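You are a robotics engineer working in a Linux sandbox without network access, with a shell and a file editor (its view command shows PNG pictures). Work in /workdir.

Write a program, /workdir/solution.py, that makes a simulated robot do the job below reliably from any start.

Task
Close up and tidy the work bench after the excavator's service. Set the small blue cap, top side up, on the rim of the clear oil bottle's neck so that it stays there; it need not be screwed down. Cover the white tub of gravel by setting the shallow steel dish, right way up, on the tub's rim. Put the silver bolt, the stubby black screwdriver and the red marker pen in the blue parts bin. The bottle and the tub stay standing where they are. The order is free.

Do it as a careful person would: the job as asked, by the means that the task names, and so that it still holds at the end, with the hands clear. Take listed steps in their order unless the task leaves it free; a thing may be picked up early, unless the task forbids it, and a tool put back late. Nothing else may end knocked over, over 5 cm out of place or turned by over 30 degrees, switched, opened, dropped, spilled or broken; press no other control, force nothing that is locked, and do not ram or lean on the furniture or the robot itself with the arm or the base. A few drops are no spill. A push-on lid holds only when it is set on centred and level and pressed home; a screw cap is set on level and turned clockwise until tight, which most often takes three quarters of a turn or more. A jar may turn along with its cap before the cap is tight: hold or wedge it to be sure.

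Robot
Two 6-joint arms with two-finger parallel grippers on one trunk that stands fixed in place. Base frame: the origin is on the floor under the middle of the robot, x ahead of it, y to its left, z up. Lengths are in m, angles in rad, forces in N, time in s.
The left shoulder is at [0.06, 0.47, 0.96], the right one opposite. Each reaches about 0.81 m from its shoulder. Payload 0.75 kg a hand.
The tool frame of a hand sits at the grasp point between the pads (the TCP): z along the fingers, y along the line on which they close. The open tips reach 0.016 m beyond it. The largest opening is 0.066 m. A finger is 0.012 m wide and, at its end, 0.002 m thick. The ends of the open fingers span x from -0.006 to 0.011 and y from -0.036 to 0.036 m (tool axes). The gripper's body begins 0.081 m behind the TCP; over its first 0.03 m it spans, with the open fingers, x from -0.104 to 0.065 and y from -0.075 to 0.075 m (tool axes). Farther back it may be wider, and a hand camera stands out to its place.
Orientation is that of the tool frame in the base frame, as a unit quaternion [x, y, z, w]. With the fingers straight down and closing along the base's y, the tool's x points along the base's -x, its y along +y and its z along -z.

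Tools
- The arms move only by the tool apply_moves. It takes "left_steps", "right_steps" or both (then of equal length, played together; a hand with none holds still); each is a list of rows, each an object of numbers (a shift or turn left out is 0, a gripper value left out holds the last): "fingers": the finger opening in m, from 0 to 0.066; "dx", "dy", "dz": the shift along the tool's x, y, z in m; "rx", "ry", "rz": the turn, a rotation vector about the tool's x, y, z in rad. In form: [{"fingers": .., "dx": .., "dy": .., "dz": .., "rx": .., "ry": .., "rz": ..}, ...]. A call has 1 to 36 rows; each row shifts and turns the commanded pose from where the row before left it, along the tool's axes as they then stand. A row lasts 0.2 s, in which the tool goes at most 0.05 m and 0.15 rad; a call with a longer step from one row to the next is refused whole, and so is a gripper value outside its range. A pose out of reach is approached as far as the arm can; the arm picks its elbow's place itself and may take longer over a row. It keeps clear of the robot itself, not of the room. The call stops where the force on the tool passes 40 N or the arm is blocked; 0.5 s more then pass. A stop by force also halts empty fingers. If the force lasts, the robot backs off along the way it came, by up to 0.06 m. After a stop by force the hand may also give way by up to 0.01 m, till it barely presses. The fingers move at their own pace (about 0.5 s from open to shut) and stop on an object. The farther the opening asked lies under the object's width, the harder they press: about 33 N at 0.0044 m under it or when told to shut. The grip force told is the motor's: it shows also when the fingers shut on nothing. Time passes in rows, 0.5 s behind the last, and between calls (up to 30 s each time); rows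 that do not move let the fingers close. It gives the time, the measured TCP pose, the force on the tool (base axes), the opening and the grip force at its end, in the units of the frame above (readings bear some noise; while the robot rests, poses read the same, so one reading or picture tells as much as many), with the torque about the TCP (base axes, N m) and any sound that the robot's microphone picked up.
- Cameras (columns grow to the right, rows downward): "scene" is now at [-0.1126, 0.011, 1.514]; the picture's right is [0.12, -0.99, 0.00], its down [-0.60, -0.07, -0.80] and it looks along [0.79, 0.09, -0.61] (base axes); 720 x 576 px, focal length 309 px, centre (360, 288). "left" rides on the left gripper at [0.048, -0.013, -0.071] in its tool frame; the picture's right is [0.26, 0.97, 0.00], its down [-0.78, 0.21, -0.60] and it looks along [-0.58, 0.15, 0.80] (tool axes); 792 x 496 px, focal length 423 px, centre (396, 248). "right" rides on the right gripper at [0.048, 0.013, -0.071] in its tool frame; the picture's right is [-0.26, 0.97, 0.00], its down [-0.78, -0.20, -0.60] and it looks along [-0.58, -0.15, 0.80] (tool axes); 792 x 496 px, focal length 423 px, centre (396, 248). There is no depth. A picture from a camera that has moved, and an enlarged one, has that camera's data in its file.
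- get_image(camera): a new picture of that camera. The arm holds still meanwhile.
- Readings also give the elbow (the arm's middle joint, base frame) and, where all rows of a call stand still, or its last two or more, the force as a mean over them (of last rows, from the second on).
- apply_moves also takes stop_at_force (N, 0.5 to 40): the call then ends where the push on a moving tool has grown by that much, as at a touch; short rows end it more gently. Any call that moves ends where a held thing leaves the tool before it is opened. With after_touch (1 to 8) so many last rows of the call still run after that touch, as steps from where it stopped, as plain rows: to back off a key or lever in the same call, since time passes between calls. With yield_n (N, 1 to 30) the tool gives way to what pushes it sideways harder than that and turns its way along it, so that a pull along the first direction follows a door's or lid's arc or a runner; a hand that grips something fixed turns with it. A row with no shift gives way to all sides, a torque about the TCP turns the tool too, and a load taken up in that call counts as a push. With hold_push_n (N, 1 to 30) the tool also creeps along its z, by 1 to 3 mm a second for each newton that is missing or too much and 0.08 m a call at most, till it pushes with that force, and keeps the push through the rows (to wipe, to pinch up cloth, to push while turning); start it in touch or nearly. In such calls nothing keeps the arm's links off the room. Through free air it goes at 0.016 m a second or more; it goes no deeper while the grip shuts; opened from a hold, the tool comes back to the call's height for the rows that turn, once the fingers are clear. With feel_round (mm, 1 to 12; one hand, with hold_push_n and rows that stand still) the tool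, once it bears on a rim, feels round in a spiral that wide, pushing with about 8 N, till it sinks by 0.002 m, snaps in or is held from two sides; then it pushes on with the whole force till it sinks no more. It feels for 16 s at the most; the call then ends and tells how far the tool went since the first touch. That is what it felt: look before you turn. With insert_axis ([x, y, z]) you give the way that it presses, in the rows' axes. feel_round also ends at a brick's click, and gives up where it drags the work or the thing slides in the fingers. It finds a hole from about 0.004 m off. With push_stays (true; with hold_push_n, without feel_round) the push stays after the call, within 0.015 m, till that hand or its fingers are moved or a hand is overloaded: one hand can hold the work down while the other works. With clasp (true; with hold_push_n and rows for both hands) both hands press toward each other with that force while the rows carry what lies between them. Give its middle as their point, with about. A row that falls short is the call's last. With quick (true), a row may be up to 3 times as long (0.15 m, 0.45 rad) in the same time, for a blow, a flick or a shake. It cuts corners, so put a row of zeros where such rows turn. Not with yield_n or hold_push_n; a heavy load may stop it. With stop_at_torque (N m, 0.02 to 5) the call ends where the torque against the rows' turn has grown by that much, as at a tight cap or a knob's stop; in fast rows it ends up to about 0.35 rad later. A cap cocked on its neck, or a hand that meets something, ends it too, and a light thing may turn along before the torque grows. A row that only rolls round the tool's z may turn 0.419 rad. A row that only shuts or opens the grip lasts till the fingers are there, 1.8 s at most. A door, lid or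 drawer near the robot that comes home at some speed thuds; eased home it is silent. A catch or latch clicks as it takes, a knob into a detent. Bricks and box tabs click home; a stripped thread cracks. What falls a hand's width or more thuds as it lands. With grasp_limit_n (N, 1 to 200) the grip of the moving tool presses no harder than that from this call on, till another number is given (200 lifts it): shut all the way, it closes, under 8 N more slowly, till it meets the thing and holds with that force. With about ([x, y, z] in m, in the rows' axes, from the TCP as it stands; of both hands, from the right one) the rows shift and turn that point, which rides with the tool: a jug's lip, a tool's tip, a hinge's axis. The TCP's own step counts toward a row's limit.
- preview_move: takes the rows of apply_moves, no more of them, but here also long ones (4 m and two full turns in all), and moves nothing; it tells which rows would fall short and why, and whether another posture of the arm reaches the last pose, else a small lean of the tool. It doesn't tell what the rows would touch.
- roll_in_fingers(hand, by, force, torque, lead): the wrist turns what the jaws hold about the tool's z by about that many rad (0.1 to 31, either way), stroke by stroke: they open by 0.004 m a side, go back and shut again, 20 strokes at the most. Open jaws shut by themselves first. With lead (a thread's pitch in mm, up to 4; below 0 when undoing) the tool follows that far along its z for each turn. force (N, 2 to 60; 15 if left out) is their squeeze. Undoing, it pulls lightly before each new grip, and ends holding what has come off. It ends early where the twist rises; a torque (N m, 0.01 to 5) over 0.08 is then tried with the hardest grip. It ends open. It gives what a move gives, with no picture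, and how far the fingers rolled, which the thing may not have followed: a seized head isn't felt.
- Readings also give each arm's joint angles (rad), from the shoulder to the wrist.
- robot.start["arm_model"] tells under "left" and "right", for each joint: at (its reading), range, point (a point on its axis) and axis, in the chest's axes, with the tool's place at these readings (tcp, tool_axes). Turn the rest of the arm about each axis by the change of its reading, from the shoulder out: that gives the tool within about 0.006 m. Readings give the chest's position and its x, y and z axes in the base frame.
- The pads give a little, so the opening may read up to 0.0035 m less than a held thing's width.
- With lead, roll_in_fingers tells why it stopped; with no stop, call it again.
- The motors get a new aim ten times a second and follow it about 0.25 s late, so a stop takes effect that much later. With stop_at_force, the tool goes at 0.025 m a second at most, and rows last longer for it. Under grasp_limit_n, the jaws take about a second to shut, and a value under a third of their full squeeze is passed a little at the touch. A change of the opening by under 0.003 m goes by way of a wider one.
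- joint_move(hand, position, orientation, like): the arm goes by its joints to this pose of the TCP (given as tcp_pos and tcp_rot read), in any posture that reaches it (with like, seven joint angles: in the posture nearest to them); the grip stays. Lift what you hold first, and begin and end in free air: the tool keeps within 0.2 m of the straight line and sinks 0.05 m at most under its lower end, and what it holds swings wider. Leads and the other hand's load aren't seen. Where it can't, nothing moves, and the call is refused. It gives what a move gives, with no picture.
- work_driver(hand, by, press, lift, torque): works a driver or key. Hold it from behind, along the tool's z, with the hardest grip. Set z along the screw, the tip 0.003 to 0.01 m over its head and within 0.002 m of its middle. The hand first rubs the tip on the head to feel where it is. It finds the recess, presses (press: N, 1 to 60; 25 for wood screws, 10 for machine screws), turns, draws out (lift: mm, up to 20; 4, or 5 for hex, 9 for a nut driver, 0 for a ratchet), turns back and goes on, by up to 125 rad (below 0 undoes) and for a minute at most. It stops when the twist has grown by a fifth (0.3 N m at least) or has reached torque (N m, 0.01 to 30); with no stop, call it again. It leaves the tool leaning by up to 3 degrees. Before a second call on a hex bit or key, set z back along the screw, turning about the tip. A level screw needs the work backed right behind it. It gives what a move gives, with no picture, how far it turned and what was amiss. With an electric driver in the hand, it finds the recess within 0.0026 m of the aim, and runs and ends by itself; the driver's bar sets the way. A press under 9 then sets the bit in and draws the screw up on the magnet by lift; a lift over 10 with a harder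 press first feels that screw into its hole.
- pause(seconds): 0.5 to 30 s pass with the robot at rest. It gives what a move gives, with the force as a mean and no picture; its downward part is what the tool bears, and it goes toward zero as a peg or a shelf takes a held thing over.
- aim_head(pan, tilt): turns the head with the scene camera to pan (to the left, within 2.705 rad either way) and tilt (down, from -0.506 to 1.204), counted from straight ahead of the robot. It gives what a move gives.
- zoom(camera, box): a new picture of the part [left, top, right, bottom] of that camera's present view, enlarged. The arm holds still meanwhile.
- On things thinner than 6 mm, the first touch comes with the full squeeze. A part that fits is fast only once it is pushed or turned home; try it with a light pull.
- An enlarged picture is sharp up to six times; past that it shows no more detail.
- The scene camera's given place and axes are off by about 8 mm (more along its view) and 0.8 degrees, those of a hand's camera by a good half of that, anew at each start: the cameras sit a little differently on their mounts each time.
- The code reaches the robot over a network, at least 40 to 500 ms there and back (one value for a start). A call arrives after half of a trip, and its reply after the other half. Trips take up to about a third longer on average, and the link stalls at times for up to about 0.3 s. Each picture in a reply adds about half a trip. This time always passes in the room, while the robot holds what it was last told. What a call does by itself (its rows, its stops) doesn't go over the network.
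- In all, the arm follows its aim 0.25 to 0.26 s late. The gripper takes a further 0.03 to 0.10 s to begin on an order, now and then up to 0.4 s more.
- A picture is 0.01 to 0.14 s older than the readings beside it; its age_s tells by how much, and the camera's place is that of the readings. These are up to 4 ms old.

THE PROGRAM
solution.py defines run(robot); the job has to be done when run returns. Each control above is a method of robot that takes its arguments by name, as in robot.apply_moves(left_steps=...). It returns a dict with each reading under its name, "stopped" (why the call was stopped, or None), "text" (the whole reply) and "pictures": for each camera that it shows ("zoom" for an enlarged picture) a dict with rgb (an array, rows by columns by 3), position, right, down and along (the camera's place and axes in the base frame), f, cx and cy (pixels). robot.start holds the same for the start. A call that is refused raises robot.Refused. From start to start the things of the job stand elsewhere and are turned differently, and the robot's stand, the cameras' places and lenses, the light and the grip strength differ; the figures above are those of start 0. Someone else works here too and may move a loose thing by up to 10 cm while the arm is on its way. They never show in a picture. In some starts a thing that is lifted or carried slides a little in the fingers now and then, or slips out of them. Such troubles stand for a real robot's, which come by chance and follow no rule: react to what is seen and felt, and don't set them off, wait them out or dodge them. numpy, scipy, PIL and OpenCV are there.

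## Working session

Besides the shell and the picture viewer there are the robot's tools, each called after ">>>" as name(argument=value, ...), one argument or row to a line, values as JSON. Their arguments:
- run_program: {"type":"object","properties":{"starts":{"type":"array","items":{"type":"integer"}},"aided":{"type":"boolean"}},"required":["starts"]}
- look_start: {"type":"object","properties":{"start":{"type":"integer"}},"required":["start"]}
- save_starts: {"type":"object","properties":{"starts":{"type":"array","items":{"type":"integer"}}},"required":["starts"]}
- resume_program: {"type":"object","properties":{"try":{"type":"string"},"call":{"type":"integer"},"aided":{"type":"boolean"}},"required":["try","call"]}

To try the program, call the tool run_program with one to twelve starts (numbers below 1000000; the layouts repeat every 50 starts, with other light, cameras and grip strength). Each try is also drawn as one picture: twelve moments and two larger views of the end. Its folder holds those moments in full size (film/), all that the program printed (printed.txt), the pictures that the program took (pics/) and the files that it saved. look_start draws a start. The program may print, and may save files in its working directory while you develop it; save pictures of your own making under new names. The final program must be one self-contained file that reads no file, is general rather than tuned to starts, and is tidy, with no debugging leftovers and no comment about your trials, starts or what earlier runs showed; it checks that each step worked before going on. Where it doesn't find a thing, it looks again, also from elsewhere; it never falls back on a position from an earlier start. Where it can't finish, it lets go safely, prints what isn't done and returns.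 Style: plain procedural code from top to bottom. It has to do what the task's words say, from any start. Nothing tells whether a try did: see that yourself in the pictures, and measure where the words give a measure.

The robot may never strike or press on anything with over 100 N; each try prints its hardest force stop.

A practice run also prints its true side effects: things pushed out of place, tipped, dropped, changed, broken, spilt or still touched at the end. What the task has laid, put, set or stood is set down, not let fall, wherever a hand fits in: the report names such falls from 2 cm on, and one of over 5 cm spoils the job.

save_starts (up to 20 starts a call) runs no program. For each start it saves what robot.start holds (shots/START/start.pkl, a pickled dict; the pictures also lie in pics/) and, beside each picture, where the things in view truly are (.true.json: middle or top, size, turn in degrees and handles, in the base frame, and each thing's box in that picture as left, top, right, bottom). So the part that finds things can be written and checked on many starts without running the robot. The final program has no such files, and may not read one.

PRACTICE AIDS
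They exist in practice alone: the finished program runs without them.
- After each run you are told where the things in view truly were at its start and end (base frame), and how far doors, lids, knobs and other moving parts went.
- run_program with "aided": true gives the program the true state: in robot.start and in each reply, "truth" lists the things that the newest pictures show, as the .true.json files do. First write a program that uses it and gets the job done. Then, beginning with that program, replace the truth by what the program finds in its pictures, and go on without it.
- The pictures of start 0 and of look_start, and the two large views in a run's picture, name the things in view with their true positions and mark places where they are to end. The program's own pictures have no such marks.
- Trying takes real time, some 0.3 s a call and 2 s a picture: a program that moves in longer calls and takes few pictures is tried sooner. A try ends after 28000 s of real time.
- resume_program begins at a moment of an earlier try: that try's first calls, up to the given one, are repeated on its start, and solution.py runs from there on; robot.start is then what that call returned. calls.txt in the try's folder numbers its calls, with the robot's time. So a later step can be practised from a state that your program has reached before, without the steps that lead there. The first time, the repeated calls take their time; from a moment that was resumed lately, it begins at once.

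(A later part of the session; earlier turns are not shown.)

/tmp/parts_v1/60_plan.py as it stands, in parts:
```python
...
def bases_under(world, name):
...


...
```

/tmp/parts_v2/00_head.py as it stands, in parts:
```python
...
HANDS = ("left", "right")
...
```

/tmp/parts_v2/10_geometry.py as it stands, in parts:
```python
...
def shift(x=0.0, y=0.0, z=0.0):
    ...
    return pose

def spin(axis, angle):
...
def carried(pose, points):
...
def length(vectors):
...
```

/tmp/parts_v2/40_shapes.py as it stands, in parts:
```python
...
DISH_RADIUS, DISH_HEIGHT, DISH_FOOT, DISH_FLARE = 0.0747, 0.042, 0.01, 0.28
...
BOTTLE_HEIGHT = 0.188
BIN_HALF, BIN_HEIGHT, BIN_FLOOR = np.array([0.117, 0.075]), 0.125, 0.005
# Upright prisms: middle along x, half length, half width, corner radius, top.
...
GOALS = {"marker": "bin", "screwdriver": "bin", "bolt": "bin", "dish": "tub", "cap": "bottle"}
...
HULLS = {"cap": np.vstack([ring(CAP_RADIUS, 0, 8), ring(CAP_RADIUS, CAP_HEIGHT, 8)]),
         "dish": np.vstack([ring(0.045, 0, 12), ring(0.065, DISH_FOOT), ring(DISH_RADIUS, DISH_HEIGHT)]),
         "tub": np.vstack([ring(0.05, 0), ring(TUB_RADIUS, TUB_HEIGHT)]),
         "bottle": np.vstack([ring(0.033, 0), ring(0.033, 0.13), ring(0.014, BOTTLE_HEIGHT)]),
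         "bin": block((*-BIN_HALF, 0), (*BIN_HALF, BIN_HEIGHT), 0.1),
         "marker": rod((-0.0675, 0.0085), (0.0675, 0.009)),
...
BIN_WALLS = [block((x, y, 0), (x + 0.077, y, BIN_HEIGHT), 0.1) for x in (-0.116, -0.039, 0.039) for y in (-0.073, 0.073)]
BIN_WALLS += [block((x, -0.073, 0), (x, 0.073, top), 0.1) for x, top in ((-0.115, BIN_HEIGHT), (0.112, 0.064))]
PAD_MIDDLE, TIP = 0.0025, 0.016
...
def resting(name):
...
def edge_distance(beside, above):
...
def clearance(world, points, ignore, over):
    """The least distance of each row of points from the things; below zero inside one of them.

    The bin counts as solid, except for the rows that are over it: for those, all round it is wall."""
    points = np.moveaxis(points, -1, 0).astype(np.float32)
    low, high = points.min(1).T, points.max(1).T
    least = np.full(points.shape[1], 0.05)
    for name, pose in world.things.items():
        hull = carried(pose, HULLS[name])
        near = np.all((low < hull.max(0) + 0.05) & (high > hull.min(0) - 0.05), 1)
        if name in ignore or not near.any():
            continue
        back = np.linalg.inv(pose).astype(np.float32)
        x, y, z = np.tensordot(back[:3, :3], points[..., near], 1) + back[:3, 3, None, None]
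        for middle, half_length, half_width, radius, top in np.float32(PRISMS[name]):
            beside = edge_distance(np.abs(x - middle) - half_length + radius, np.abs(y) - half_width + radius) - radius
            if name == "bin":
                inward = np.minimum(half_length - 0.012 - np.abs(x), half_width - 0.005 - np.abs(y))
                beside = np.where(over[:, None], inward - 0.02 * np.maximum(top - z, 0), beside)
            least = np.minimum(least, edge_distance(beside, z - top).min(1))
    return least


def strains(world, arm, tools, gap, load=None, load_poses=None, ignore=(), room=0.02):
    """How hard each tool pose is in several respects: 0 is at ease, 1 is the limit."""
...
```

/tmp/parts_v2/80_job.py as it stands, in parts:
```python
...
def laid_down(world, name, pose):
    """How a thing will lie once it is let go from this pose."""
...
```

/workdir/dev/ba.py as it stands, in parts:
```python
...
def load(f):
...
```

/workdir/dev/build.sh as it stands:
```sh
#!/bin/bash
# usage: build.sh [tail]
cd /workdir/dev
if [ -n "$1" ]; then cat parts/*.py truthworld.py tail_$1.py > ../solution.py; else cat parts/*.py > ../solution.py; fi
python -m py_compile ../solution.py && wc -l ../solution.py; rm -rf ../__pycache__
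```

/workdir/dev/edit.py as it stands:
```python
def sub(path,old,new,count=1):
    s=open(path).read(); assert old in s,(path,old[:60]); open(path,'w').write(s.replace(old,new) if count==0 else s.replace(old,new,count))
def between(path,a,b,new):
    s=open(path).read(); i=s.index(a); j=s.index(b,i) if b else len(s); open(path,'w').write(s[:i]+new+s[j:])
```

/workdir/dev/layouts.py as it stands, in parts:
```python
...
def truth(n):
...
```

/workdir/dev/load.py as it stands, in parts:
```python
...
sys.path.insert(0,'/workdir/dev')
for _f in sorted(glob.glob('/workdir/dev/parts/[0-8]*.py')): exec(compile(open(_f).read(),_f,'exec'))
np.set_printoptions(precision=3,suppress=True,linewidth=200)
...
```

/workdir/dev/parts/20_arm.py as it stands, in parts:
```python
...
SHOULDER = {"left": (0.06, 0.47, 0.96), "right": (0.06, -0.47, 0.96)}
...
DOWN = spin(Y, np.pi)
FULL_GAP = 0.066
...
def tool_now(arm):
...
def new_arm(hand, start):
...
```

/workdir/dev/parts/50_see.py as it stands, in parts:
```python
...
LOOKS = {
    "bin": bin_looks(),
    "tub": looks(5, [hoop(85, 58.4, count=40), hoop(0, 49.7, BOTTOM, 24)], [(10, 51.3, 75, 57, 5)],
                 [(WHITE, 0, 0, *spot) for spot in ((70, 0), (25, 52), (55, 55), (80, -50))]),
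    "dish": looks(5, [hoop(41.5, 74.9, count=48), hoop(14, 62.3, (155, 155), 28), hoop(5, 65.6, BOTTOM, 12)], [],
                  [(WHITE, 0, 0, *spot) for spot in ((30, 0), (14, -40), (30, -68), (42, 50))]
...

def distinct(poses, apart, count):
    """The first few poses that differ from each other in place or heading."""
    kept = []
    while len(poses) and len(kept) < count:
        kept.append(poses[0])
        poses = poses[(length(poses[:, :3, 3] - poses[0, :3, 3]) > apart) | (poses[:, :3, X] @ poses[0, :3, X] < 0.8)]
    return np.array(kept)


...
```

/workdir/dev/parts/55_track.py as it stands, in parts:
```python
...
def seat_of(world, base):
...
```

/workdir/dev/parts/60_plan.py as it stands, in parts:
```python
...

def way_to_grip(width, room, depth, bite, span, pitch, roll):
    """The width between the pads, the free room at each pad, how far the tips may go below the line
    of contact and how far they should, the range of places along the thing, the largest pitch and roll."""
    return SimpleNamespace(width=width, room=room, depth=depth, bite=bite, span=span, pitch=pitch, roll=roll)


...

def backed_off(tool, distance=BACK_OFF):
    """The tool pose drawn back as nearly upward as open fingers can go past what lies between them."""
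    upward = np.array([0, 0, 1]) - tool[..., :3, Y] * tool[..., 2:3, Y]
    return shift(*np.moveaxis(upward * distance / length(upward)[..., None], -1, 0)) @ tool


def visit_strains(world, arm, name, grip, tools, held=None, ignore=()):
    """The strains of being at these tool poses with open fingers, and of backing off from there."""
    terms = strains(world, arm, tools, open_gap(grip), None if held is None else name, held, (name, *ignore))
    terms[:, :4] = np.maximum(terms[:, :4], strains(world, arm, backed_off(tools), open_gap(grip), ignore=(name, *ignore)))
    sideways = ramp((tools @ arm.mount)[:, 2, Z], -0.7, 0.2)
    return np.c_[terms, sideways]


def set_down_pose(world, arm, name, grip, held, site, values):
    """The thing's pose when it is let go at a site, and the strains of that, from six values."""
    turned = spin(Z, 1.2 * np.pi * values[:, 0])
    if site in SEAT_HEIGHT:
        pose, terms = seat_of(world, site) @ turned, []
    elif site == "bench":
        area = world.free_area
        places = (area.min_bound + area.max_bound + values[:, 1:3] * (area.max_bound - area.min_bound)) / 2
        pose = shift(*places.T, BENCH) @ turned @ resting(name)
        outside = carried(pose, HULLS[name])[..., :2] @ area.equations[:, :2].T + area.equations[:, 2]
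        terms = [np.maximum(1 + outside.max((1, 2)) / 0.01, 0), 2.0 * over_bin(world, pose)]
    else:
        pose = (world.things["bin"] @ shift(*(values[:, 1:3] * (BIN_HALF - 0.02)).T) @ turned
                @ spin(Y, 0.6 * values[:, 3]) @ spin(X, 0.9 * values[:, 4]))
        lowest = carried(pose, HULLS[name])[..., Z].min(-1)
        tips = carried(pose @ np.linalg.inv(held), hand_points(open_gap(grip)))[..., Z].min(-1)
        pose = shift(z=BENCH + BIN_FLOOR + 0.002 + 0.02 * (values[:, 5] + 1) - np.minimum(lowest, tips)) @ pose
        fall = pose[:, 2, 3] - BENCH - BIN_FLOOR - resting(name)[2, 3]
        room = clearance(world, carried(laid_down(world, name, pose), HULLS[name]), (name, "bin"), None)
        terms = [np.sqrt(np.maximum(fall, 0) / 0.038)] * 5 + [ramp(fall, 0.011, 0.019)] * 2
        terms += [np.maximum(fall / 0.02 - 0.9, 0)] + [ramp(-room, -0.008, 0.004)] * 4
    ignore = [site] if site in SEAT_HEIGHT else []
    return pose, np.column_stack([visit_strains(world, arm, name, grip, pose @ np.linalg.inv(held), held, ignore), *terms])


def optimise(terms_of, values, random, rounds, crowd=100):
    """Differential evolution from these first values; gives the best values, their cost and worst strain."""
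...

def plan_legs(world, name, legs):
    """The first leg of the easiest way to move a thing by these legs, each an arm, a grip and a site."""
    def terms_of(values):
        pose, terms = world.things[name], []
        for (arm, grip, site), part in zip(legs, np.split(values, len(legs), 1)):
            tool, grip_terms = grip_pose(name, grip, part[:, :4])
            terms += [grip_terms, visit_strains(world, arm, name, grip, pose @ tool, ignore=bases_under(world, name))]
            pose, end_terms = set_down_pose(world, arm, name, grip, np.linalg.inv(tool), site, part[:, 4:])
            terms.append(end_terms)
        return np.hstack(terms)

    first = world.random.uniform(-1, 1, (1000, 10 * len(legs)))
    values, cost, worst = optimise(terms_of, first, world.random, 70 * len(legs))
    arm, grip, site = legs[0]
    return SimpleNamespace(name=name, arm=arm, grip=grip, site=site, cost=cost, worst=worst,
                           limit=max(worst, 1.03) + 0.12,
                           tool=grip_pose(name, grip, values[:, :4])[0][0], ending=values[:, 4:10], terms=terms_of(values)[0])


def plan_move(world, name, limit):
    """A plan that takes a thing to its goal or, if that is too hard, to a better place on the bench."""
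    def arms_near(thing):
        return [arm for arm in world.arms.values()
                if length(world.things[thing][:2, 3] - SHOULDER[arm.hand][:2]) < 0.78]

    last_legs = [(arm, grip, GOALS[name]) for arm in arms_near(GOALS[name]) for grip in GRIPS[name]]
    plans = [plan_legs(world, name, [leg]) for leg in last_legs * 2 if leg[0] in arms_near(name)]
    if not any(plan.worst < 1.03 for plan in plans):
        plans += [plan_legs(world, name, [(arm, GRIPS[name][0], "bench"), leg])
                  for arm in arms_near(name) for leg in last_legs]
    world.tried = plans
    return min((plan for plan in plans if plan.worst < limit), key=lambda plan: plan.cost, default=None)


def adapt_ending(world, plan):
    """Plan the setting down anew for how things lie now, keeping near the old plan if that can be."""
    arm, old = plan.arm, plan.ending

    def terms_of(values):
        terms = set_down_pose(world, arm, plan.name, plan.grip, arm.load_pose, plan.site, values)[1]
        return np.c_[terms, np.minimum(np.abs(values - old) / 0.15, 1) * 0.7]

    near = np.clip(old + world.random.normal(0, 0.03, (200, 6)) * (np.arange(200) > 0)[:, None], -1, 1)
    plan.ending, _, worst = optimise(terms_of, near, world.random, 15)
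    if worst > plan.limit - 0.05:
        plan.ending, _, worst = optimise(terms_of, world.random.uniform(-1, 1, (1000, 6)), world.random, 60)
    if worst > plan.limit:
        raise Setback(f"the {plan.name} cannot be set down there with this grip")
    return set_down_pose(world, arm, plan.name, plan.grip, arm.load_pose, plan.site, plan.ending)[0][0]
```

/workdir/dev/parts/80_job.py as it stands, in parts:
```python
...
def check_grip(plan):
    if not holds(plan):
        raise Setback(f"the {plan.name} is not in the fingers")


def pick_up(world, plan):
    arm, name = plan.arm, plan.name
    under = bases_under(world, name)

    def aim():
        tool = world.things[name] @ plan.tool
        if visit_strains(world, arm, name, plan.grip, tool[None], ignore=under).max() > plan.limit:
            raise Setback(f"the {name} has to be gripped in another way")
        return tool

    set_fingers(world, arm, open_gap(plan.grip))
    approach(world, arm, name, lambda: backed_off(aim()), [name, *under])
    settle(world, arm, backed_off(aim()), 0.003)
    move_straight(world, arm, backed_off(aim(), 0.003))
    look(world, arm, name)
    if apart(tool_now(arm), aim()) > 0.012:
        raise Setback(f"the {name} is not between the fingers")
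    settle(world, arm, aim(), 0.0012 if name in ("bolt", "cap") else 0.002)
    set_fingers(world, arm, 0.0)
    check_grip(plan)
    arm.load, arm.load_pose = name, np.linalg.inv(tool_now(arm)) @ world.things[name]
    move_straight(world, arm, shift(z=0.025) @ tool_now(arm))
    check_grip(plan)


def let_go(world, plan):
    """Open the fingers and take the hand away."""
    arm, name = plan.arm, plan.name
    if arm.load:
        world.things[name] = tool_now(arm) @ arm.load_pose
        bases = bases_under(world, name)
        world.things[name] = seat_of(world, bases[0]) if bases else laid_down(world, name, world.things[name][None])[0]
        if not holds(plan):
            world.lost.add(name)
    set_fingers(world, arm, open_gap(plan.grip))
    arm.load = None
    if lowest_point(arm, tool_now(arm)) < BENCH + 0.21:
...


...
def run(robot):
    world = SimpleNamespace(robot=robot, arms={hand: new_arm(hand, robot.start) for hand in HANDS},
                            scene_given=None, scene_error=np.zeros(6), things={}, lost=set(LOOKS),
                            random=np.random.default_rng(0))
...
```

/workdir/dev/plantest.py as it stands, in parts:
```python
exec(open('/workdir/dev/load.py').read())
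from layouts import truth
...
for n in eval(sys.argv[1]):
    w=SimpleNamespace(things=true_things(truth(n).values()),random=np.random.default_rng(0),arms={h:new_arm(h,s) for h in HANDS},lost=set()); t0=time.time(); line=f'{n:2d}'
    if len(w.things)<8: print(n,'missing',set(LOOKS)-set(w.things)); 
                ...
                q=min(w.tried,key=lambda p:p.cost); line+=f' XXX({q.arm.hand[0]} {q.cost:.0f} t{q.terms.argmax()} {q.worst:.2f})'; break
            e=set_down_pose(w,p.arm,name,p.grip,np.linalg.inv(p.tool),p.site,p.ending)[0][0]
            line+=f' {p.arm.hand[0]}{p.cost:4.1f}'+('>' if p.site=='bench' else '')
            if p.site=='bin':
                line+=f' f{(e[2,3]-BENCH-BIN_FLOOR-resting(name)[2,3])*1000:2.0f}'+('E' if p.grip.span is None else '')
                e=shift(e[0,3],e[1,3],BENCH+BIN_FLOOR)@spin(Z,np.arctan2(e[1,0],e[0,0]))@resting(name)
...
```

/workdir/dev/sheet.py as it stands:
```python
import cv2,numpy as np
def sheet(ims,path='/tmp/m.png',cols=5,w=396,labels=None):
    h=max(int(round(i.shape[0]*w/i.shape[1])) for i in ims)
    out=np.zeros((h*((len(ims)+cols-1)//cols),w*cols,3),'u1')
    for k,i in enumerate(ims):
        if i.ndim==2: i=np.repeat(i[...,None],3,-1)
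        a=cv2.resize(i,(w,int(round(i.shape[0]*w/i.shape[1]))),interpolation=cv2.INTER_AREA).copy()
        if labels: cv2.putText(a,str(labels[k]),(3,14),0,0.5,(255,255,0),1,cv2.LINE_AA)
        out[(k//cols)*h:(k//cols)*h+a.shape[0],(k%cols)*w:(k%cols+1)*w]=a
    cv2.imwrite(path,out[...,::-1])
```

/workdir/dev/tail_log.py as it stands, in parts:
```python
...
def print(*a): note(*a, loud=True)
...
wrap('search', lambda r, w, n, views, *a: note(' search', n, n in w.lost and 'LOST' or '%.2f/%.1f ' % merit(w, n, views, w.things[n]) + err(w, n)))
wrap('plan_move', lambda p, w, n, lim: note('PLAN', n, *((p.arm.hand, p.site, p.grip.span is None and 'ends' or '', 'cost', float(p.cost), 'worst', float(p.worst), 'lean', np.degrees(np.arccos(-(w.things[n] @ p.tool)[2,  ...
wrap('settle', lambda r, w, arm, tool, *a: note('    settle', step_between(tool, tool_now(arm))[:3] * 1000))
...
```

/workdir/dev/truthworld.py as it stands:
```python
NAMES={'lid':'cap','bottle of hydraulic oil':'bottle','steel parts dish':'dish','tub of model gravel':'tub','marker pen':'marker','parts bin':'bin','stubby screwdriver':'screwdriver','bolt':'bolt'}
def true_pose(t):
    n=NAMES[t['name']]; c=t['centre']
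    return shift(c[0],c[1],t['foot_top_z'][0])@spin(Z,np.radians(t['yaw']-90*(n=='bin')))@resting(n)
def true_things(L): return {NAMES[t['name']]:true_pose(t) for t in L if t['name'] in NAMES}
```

```bash
cd /workdir/dev; cat > /tmp/e2.py <<'EOF'
import sys; sys.path.insert(0,'/workdir/dev')
from edit import *
P='/workdir/dev/parts/'
between(P+'60_plan.py','def way_to_grip','def backed_off','''def way_to_grip(width, room, depth, bite, span, pitch, roll, twist=np.eye(4), handicap=0.0):
    """A grip by the width between the pads, the free room at each pad, how far the tips may and should go
    below the line of contact, the range of places along the thing, and the largest pitch and roll.

    With a twist, the fingers come at an angle to the thing and turn it into line as they shut."""
    return SimpleNamespace(width=width, room=room, depth=depth, bite=bite, span=span, pitch=pitch, roll=roll,
                           twist=twist, handicap=handicap)


SKEWS = spin(Z, np.array([0.6, -0.6]))
SCOOP = shift(z=-0.011) @ spin(X, -0.45) @ shift(z=0.011)
GRIPS = {"cap": [way_to_grip(0.034, 0.008, 0.007, 0.007, (-4, 4), 0.85, 0.0)],
         "dish": [way_to_grip(0.004, 0.011, 0.023, 0.023, (-4, 4), 0.75, 0.0),
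                  way_to_grip(0.004, 0.015, 0.023, 0.023, (-4, 4), 0.75, 0.0, SCOOP, 2.0)],
         "marker": [way_to_grip(0.017, 0.006, 0.0075, 0.0075, (-0.045, 0.045), 0.8, 0.45)],
         "screwdriver": [way_to_grip(0.035, 0.005, 0.014, 0.012, (-0.034, -0.024), 0.8, 0.55)]
         + [way_to_grip(0.035, 0.013, 0.014, 0.012, (-0.03, -0.024), 0.8, 0.55, skew, 3.0) for skew in SKEWS],
         "bolt": [way_to_grip(0.0095, 0.005, 0.006, 0.006, (-0.008, 0.004), 0.8, 0.4),
                  way_to_grip(0.058, 0.004, 0.0055, 0.0055, None, 0.8, 0.0, handicap=0.5)]
         + [way_to_grip(0.0095, 0.011, 0.006, 0.006, (-0.004, 0.004), 0.8, 0.4, skew, 2.0) for skew in SKEWS]}
BACK_OFF = 0.028


def open_gap(grip):
    return min(grip.width + 2 * grip.room, FULL_GAP)


def grip_pose(name, grip, values):
    """From four values: the open tool's pose in the thing's frame, the thing's pose in the shut tool, and strains."""
    low, high = grip.span or (0, 0)
    place = low + (high - low) * (values[:, 0] + 1) / 2
    pitch, roll = values[:, 1] * grip.pitch, values[:, 2] * grip.roll
    if name == "cap":
        contact = spin(Z, place) @ shift(z=0.01)
    elif name == "dish":
        contact = spin(Z, place) @ shift(y=DISH_RADIUS - 0.002, z=DISH_HEIGHT) @ spin(X, -DISH_FLARE)
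    else:
        contact = shift(x=place) @ spin(Y, -np.arcsin(resting(name)[0, 2])) @ spin(Z, 0.0 if grip.span else np.pi / 2)
    bite = (grip.depth - (open_gap(grip) / 2 + 0.002) * np.abs(np.sin(roll))) / np.cos(roll)
    beyond = (np.minimum(bite, grip.bite) - 0.006 * np.abs(np.sin(pitch))) / np.cos(pitch)
    tool = (spin(X, roll) @ spin(Y, pitch) @ DOWN @ spin(Z, np.pi * (values[:, 3] > 0))
            @ shift(x=-PAD_MIDDLE, z=beyond - TIP))
    terms = [np.maximum(1 - (bite - 0.002) / (min(grip.depth, 0.009) - 0.002), 0), 0.5 * np.abs(values[:, 1]),
             np.abs(place) / 0.1 * (name == "marker")]
    return contact @ grip.twist @ tool, np.linalg.inv(contact @ tool), np.stack(terms, -1)


''')
sub(P+'60_plan.py','''    terms[:, :4] = np.maximum(terms[:, :4], strains(world, arm, backed_off(tools), open_gap(grip), ignore=(name, *ignore)))
''','''    leaving = strains(world, arm, backed_off(tools), open_gap(grip), ignore=(name, *ignore))
    terms[:, :4] = np.maximum(terms[:, :4], leaving - [0.1, 0, 0, 0])
''')
between(P+'60_plan.py','def plan_legs','def adapt_ending','''def plan_legs(world, name, legs):
    """The first leg of the easiest way to move a thing by these legs, each an arm, a grip and a site."""
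    def terms_of(values):
        pose, terms = world.things[name], []
        for (arm, grip, site), part in zip(legs, np.split(values, len(legs), 1)):
            tool, held, grip_terms = grip_pose(name, grip, part[:, :4])
            terms += [grip_terms, visit_strains(world, arm, name, grip, pose @ tool, ignore=bases_under(world, name))]
            pose, end_terms = set_down_pose(world, arm, name, grip, held, site, part[:, 4:])
            terms.append(end_terms)
        return np.hstack(terms)

    first = world.random.uniform(-1, 1, (1000, 10 * len(legs)))
    values, cost, worst = optimise(terms_of, first, world.random, 70 * len(legs))
    arm, grip, site = legs[0]
    tool, held, _ = grip_pose(name, grip, values[:, :4])
    return SimpleNamespace(name=name, arm=arm, grip=grip, site=site, tool=tool[0], held=held[0],
                           ending=values[:, 4:10], cost=cost + grip.handicap + 2 * (len(legs) - 1),
                           worst=worst, limit=max(worst, 1.03) + 0.12, terms=terms_of(values)[0])


def plan_move(world, name, limit):
    """A plan that takes a thing to its goal or, if that is too hard, to a better place on the bench."""
    def hands_near(thing):
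        return [hand for hand in HANDS if length(world.things[thing][:2, 3] - SHOULDER[hand][:2]) < 0.84]

    goal, plans = GOALS[name], []
    for grip, by_bench in product(GRIPS[name], (False, True)):
        for first, last in product(hands_near(name), hands_near(goal)):
            if by_bench:
                legs = [(world.arms[first], grip, "bench"), (world.arms[last], GRIPS[name][0], goal)]
                plans.append(plan_legs(world, name, legs))
            elif first == last:
                plans += [plan_legs(world, name, [(world.arms[first], grip, goal)]) for _ in range(2)]
        if any(plan.worst < 1.03 and plan.cost < 5 + grip.handicap for plan in plans):
            break
    world.tried = plans
    return min((plan for plan in plans if plan.worst < limit), key=lambda plan: plan.cost, default=None)


''')
sub(P+'80_job.py','''    arm.load, arm.load_pose = name, np.linalg.inv(tool_now(arm)) @ world.things[name]
''','''    arm.load, arm.load_pose = name, np.linalg.inv(tool_now(arm)) @ world.things[name] @ plan.tool @ plan.held
''')
sub('/workdir/dev/plantest.py','np.linalg.inv(p.tool)','p.held')
sub('/workdir/dev/plantest.py',"+('>' if p.site=='bench' else '')","+'g%d'%[g is p.grip for g in GRIPS[name]].index(True)+('>' if p.site=='bench' else '')")
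sub('/workdir/dev/plantest.py',"+('E' if p.grip.span is None else '')","+('S' if clearance(w,carried(laid_down(w,name,e[None]),HULLS[name]),(name,'bin'),None)[0]<0 else '')")
sub('/workdir/dev/tail_log.py',"p.grip.span is None and 'ends' or ''","'g%d' % [g is p.grip for g in GRIPS[n]].index(True)")
EOF
python /tmp/e2.py; (timeout 560 python plantest.py '[19,28,29,2,13,15,33,36]' > /tmp/pa.txt &) ; timeout 560 python plantest.py '[17,37,38,5,27,32,21,16]'; sleep 5; cat /tmp/pa.txt
```

```text
17 | mark l 7.8g0 f21 | scre l 5.3g0> l 4.2g0 f17 | bolt l 8.2g0 f29 | dish r 0.8g0 | cap r 0.1g0 91s
37 | mark l 4.6g0 f13 | scre l 3.0g0 f 5 | bolt l 3.2g0 f13 | dish r 0.3g0 | cap r 0.4g0 24s
38 | mark l 8.1g0 f26 | scre l 3.7g0 f13 | bolt l 7.4g0 f22 | dish l 1.9g0 | cap r 2.5g0 85s
 5 | mark l 3.6g0 f14 | scre l 7.9g0 f11S | bolt l 4.4g0 f15 | dish r 1.3g0 | cap r 0.0g0 31s
27 | mark l 4.7g0 f15 | scre l 2.9g0 f 7 | bolt l 1.5g0 f 3 | dish l 2.8g0> r 0.1g0 | cap r 0.0g0 42s
32 | mark l 3.2g0 f 9 | scre l 1.4g0 f 6 | bolt l 2.7g0 f 2 | dish l 3.6g0> r 0.0g0 | cap r 0.0g0 42s
21 | mark l 3.2g0 f11 | scre l 1.2g0 f 6 | bolt l 3.2g0 f12 | dish l 2.3g0 | cap r 0.0g0 16s
16 | mark l 2.4g0 f 5 | scre l 0.9g0 f 3 | bolt l 1.3g0 f 3 | dish l 2.2g0> r 0.0g0 | cap r 0.0g0 44s
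19 | mark l 2.7g0 f10 | scre l 1.9g0 f 4 | bolt l 5.5g1> l 2.3g0 f12 | dish l 1.2g0 | cap r 0.2g0 49s
28 | mark l 6.7g0 f22 | scre l 2.2g0 f 8 | bolt l 5.2g3 f 6 | dish l 3.1g0> r 0.1g0 | cap r 0.1g0 106s
29 | mark l 4.0g0 f 4 | scre l 1.3g0 f 3 | bolt r 3.8g0> l 4.0g1> l 5.2g0> | dish l 2.5g0> r 0.0g0 | cap r 0.0g0 93s
```

```bash
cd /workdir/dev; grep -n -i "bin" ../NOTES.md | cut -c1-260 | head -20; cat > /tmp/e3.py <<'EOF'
import sys; sys.path.insert(0,'/workdir/dev')
from edit import *
P='/workdir/dev/parts/'
sub(P+'40_shapes.py','BIN_HALF, BIN_HEIGHT, BIN_FLOOR = np.array([0.117, 0.075]), 0.125, 0.005','BIN_HALF, BIN_HEIGHT, BIN_FRONT, BIN_FLOOR = np.array([0.117, 0.075]), 0.125, 0.064, 0.005')
sub(P+'40_shapes.py','(0.112, 0.064))]','(0.112, BIN_FRONT))]')
between(P+'40_shapes.py','            if name == "bin":\n                inward','            least = np.minimum','''            if name == "bin":
                inward = np.minimum(half_length - 0.005 + x, half_width - 0.005 - np.abs(y))
                beside = np.where(over[:, None], inward - 0.02 * np.maximum(top - z, 0), beside)
                front = edge_distance(half_length - 0.012 - x, z - BIN_FRONT - 0.003)
                least = np.minimum(least, np.where(over, front.min(1), least))
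''')
sub(P+'60_plan.py','0.02 * (values[:, 5] + 1)','0.04 * np.abs(values[:, 5])')
sub(P+'60_plan.py','''    first = world.random.uniform(-1, 1, (1000, 10 * len(legs)))
''','''    first = world.random.uniform(-1, 1, (1500, 10 * len(legs))) ** np.tile(BIAS, len(legs))
    if len(legs) == 1 and name in world.second_legs:
        first[:30] = scattered(world, world.second_legs[name], 30)
''')
sub(P+'60_plan.py','ending=values[:, 4:10], cost','ending=values[:, 4:10], rest=values[:, 10:], cost')
sub(P+'60_plan.py','def plan_legs','''def scattered(world, values, count):
    return np.clip(values + world.random.normal(0, 0.03, (count, values.size)) * (np.arange(count) > 0)[:, None], -1, 1)


def plan_legs''')
sub(P+'60_plan.py','''    near = np.clip(old + world.random.normal(0, 0.03, (200, 6)) * (np.arange(200) > 0)[:, None], -1, 1)
    plan.ending, _, worst = optimise(terms_of, near, world.random, 15)
''','''    plan.ending, _, worst = optimise(terms_of, scattered(world, old, 200), world.random, 15)
''')
sub(P+'60_plan.py','world.random.uniform(-1, 1, (1000, 6))','world.random.uniform(-1, 1, (1500, 6)) ** BIAS[4:]')
sub(P+'60_plan.py','BACK_OFF = 0.028\n','''BACK_OFF = 0.028
# Random values are raised to these powers, so that most first guesses are nearly level and low.
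BIAS = np.array([1, 1, 3, 1, 1, 1, 1, 3, 3, 3])
''')
sub(P+'60_plan.py','''    return min((plan for plan in plans if plan.worst < limit), key=lambda plan: plan.cost, default=None)
''','''    best = min((plan for plan in plans if plan.worst < limit), key=lambda plan: plan.cost, default=None)
    if best and best.site == "bench":
        world.second_legs[name] = best.rest
    return best
''')
sub(P+'80_job.py','things={}, lost=set(LOOKS),','things={}, lost=set(LOOKS), second_legs={},')
sub('/workdir/dev/plantest.py','lost=set())','lost=set(),second_legs={})')
between(P+'80_job.py','        world.things[name] = tool_now(arm) @ arm.load_pose\n        bases','        if not holds','''        world.things[name] = tool_now(arm) @ arm.load_pose
        bases, flat = bases_under(world, name), laid_down(world, name, world.things[name][None])
        if bases:
            world.things[name] = seat_of(world, bases[0])
        elif room_to_lie(world, name, flat) > -0.002:
            world.things[name] = flat[0]
''')
sub(P+'60_plan.py','''        room = clearance(world, carried(laid_down(world, name, pose), HULLS[name]), (name, "bin"), None)
''','''        room = room_to_lie(world, name, laid_down(world, name, pose))
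''')
sub(P+'50_see.py','def distinct(','''def room_to_lie(world, name, poses):
    return clearance(world, carried(poses, HULLS[name]), (name, "bin"), None)


def distinct(''')
EOF
python /tmp/e3.py; (timeout 560 python plantest.py '[29,28,2,13,15,33,36]' > /tmp/pa.txt &) ; timeout 560 python plantest.py '[17,38,5,37,27,19,4,7]'; sleep 5; cat /tmp/pa.txt
```

```text
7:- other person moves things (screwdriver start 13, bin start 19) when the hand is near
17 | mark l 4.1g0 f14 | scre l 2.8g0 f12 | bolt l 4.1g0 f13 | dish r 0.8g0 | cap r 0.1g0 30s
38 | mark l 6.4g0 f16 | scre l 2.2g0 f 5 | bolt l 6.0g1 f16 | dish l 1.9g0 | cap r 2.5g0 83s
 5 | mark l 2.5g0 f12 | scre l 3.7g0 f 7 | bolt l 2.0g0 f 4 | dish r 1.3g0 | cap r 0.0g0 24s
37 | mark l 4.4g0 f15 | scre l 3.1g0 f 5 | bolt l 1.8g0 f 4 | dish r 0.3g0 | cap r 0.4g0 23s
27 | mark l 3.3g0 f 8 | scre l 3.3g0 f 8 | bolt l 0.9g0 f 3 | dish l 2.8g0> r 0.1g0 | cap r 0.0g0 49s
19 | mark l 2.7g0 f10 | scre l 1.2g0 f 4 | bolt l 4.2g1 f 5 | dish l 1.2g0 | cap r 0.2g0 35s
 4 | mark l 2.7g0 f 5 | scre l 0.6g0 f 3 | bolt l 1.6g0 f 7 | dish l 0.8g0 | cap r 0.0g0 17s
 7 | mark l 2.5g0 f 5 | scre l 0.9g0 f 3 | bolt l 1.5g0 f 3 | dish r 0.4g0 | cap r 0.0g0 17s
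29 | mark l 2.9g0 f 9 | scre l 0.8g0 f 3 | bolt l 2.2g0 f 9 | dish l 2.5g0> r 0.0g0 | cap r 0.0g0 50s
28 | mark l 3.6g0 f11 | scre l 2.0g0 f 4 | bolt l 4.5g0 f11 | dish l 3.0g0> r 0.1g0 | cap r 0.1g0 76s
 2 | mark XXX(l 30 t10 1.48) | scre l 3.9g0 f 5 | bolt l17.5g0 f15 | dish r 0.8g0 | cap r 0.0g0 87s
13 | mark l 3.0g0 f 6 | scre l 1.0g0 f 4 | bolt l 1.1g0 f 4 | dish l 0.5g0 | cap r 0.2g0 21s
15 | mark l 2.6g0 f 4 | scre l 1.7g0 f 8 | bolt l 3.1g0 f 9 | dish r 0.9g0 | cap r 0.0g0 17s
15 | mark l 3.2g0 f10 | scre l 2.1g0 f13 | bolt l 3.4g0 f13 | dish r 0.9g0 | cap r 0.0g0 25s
```

```bash
cd /workdir/dev; pkill -f plantest.py; cat > /tmp/p2.py <<'EOF'
exec(open('/workdir/dev/load.py').read())
from layouts import truth
s=pickle.load(open('/workdir/shots/0/start.pkl','rb'))
np.set_printoptions(precision=2)
B0=BIAS.copy()
for B in (B0,np.ones(10,int)) if sys.argv[1]=='a' else ():
    BIAS=B
    for n,name in ((2,'marker'),):
        w=SimpleNamespace(things=true_things(truth(n).values()),random=np.random.default_rng(0),arms={h:new_arm(h,s) for h in HANDS},lost=set(),second_legs={})
        w.free_area=ConvexHull(np.vstack([carried(p,HULLS[k])[:,:2] for k,p in w.things.items()]))
        a=w.arms['left']; g=GRIPS[name][0]
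        for legs in ([(a,g,'bin')],[(a,g,'bench'),(a,g,'bin')]):
            R=[plan_legs(w,name,legs) for _ in range(6)]
            print(len(legs),[(round(float(p.cost),1),round(float(p.worst),2)) for p in R])
            p=min(R,key=lambda p:p.cost); print('  ',p.ending,p.rest,p.terms[-18:])
if sys.argv[1]=='b':
  for n,name in ((2,'marker'),(2,'bolt'),(38,'marker'),(17,'marker')):
    w=SimpleNamespace(things=true_things(truth(n).values()),random=np.random.default_rng(0),arms={h:new_arm(h,s) for h in HANDS},lost=set(),second_legs={})
    a=w.arms['left']; g=GRIPS[name][0]
    def terms_of(v):
        tool,held,gt=grip_pose(name,g,v[:,:4]); return np.hstack([gt,set_down_pose(w,a,name,g,held,'bin',v[:,4:])[1]])
    for k in range(4):
        v,c,worst=optimise(terms_of,w.random.uniform(-1,1,(3000,10)),w.random,150,150); print(n,name,round(c,1),v[0],terms_of(v)[0][[0,1,2,3,4,5,6,7,8,9,16]])
EOF
python /tmp/p2.py a > /tmp/pa2.txt & python /tmp/p2.py b; wait; cat /tmp/pa2.txt
```

```text
2 marker 13.7 [ 0.99 -0.57 -0.26 -0.95  0.28  0.15  0.24 -0.91 -0.24 -0.02] [0.34 0.29 0.45 0.99 0.   1.05 0.05 0.97 0.82 0.98 0.91]
2 marker 14.6 [-1.    0.71  0.08  0.55 -0.41  0.07 -0.    0.1   0.34 -0.01] [0.1  0.35 0.45 1.13 0.02 1.12 0.55 1.   0.39 0.39 0.  ]
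2 marker 9.5 [ 1.   -0.73  0.   -0.58  0.42  0.27  0.   -0.06 -0.62 -0.12] [0.   0.37 0.45 1.   0.   1.09 0.76 1.   0.4  0.56 0.  ]
2 marker 20.9 [-1.    0.52  0.04  0.21 -0.56  0.28  0.23  0.92  0.3  -0.01] [0.06 0.26 0.45 1.18 1.   1.03 0.   0.85 0.77 0.98 0.91]
2 bolt 12.0 [ 0.95 -0.04  0.09 -0.84  0.49  0.26  0.74 -0.75 -0.72 -0.02] [0.1  0.02 0.   1.01 0.   1.13 0.66 0.98 0.39 0.65 0.  ]
2 bolt 10.2 [-1.    0.83 -0.1   0.78 -0.42  0.2   0.7   0.05  0.56  0.01] [0.11 0.42 0.   1.02 0.   1.11 0.82 1.   0.4  0.39 0.  ]
2 bolt 10.3 [-0.96  0.24  0.09  0.36 -0.35  0.25  0.7   0.74  0.6  -0.03] [0.1  0.12 0.   1.   0.   1.12 0.65 1.01 0.4  0.57 0.  ]
2 bolt 10.2 [ 0.97  0.19 -0.01 -0.51  0.53  0.32  0.78 -0.97 -0.8   0.  ] [0.02 0.1  0.   1.01 0.   1.06 0.71 0.96 0.4  0.69 0.01]
38 marker 4.1 [-0.94  0.62  0.09  0.87  0.52 -0.17 -0.   -0.11 -0.17  0.12] [0.12 0.31 0.42 0.91 0.   0.92 0.   0.82 0.26 0.53 0.  ]
38 marker 7.9 [-0.61  0.27 -0.36  0.16  0.63 -0.14 -0.19  0.44  0.12  0.13] [0.47 0.14 0.28 0.82 0.   1.01 0.   0.47 0.29 0.81 0.34]
38 marker 7.5 [-0.57 -0.6  -0.11  0.11  0.23  0.35  0.    0.58 -0.5  -0.03] [0.15 0.3  0.26 0.94 0.   0.97 0.   0.   0.01 0.82 0.37]
38 marker 7.8 [ 1.   -0.28  0.38 -0.54 -0.28 -0.11 -0.04 -0.52 -0.09 -0.05] [0.49 0.14 0.45 0.87 0.   0.97 0.   0.55 0.35 0.79 0.29]
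17 marker 2.0 [ 0.95 -0.07  0.1  -0.57  0.25  0.16  0.   -0.11  0.34 -0.  ] [0.14 0.04 0.43 0.12 0.   0.94 0.   0.31 0.08 0.39 0.  ]
17 marker 3.4 [ 0.12 -0.21 -0.19 -0.31 -0.5   0.33 -0.02  0.13 -0.17 -0.08] [0.26 0.11 0.06 0.49 0.   0.86 0.   0.99 0.   0.52 0.  ]
17 marker 3.1 [-0.39  0.24  0.21  0.34  0.34  0.45 -0.   -0.1   0.05 -0.05] [0.27 0.12 0.18 0.71 0.   0.78 0.   0.94 0.   0.45 0.  ]
17 marker 2.5 [-0.89  0.05 -0.15  0.53 -0.57 -0.04  0.01  0.18 -0.31  0.  ] [0.2  0.02 0.4  0.46 0.   0.85 0.   0.43 0.1  0.48 0.  ]
1 [(29.6, 1.48), (30.6, 1.38), (17.0, 1.25), (13.6, 1.19), (31.7, 1.57), (17.9, 1.22)]
   [[-0.42  0.15 -0.    0.04  0.47 -0.1 ]] [] [0.98 0.   1.19 0.66 0.98 0.42 0.52 0.52 0.52 0.52 0.52 0.   0.   0.   0.   0.   0.   0.  ]
2 [(21.7, 1.16), (22.2, 1.25), (11.3, 1.09), (11.4, 1.0), (11.6, 1.07), (15.1, 1.03)]
   [[ 0.32 -0.55  0.52  0.22  0.26 -0.28]] [[ 1.   -0.55 -0.   -0.73  0.44  0.35  0.   -0.25 -0.68  0.01]] [1.   0.   1.09 0.75 1.   0.39 0.56 0.56 0.56 0.56 0.56 0.11 0.11 0.   0.   0.   0.   0.  ]
1 [(23.8, 1.25), (20.9, 1.31), (33.3, 1.47), (22.1, 1.31), (35.9, 1.48), (22.5, 1.28)]
   [[-0.4   0.11 -0.01  0.39  0.54  0.1 ]] [] [0.99 0.   1.31 0.   1.01 0.43 0.75 0.75 0.75 0.75 0.75 1.   1.   0.16 0.   0.   0.   0.  ]
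2 [(25.1, 1.19), (13.7, 1.08), (11.8, 1.09), (26.6, 1.28), (11.7, 1.1), (12.1, 1.07)]
   [[ 0.86 -0.46  0.69  0.25  0.64  0.71]] [[-1.    0.71  0.    0.71 -0.41  0.26 -0.    0.1   0.59 -0.08]] [1.   0.   1.1  0.76 1.   0.4  0.49 0.49 0.49 0.49 0.49 0.   0.   0.   0.   0.   0.   0.  ]
```

```bash
cd /workdir/dev; cat > /tmp/e4.py <<'EOF'
import sys; sys.path.insert(0,'/workdir/dev')
from edit import *
P='/workdir/dev/parts/'
sub(P+'60_plan.py','''        if any(plan.worst < 1.03 and plan.cost < 5 + grip.handicap for plan in plans):
            break
''','''        if any(plan.worst < 1.03 and plan.cost < 5 + grip.handicap for plan in plans):
            break
    else:
        plans += [plan_legs(world, name, plan.legs) for plan in sorted(plans, key=lambda plan: plan.cost)[:3] * 2]
''')
sub(P+'60_plan.py','SimpleNamespace(name=name, arm=arm, grip=grip, site=site, tool','SimpleNamespace(name=name, legs=legs, arm=arm, grip=grip, site=site, tool')
EOF
python /tmp/e4.py; ./build.sh log; rm -rf /workdir/runs/0{03,04,05,06,07,08}_*/pics; df -h /workdir | tail -1
```

```text
1523 ../solution.py
/dev/vda        252G  3.3G   78G   5% /
```

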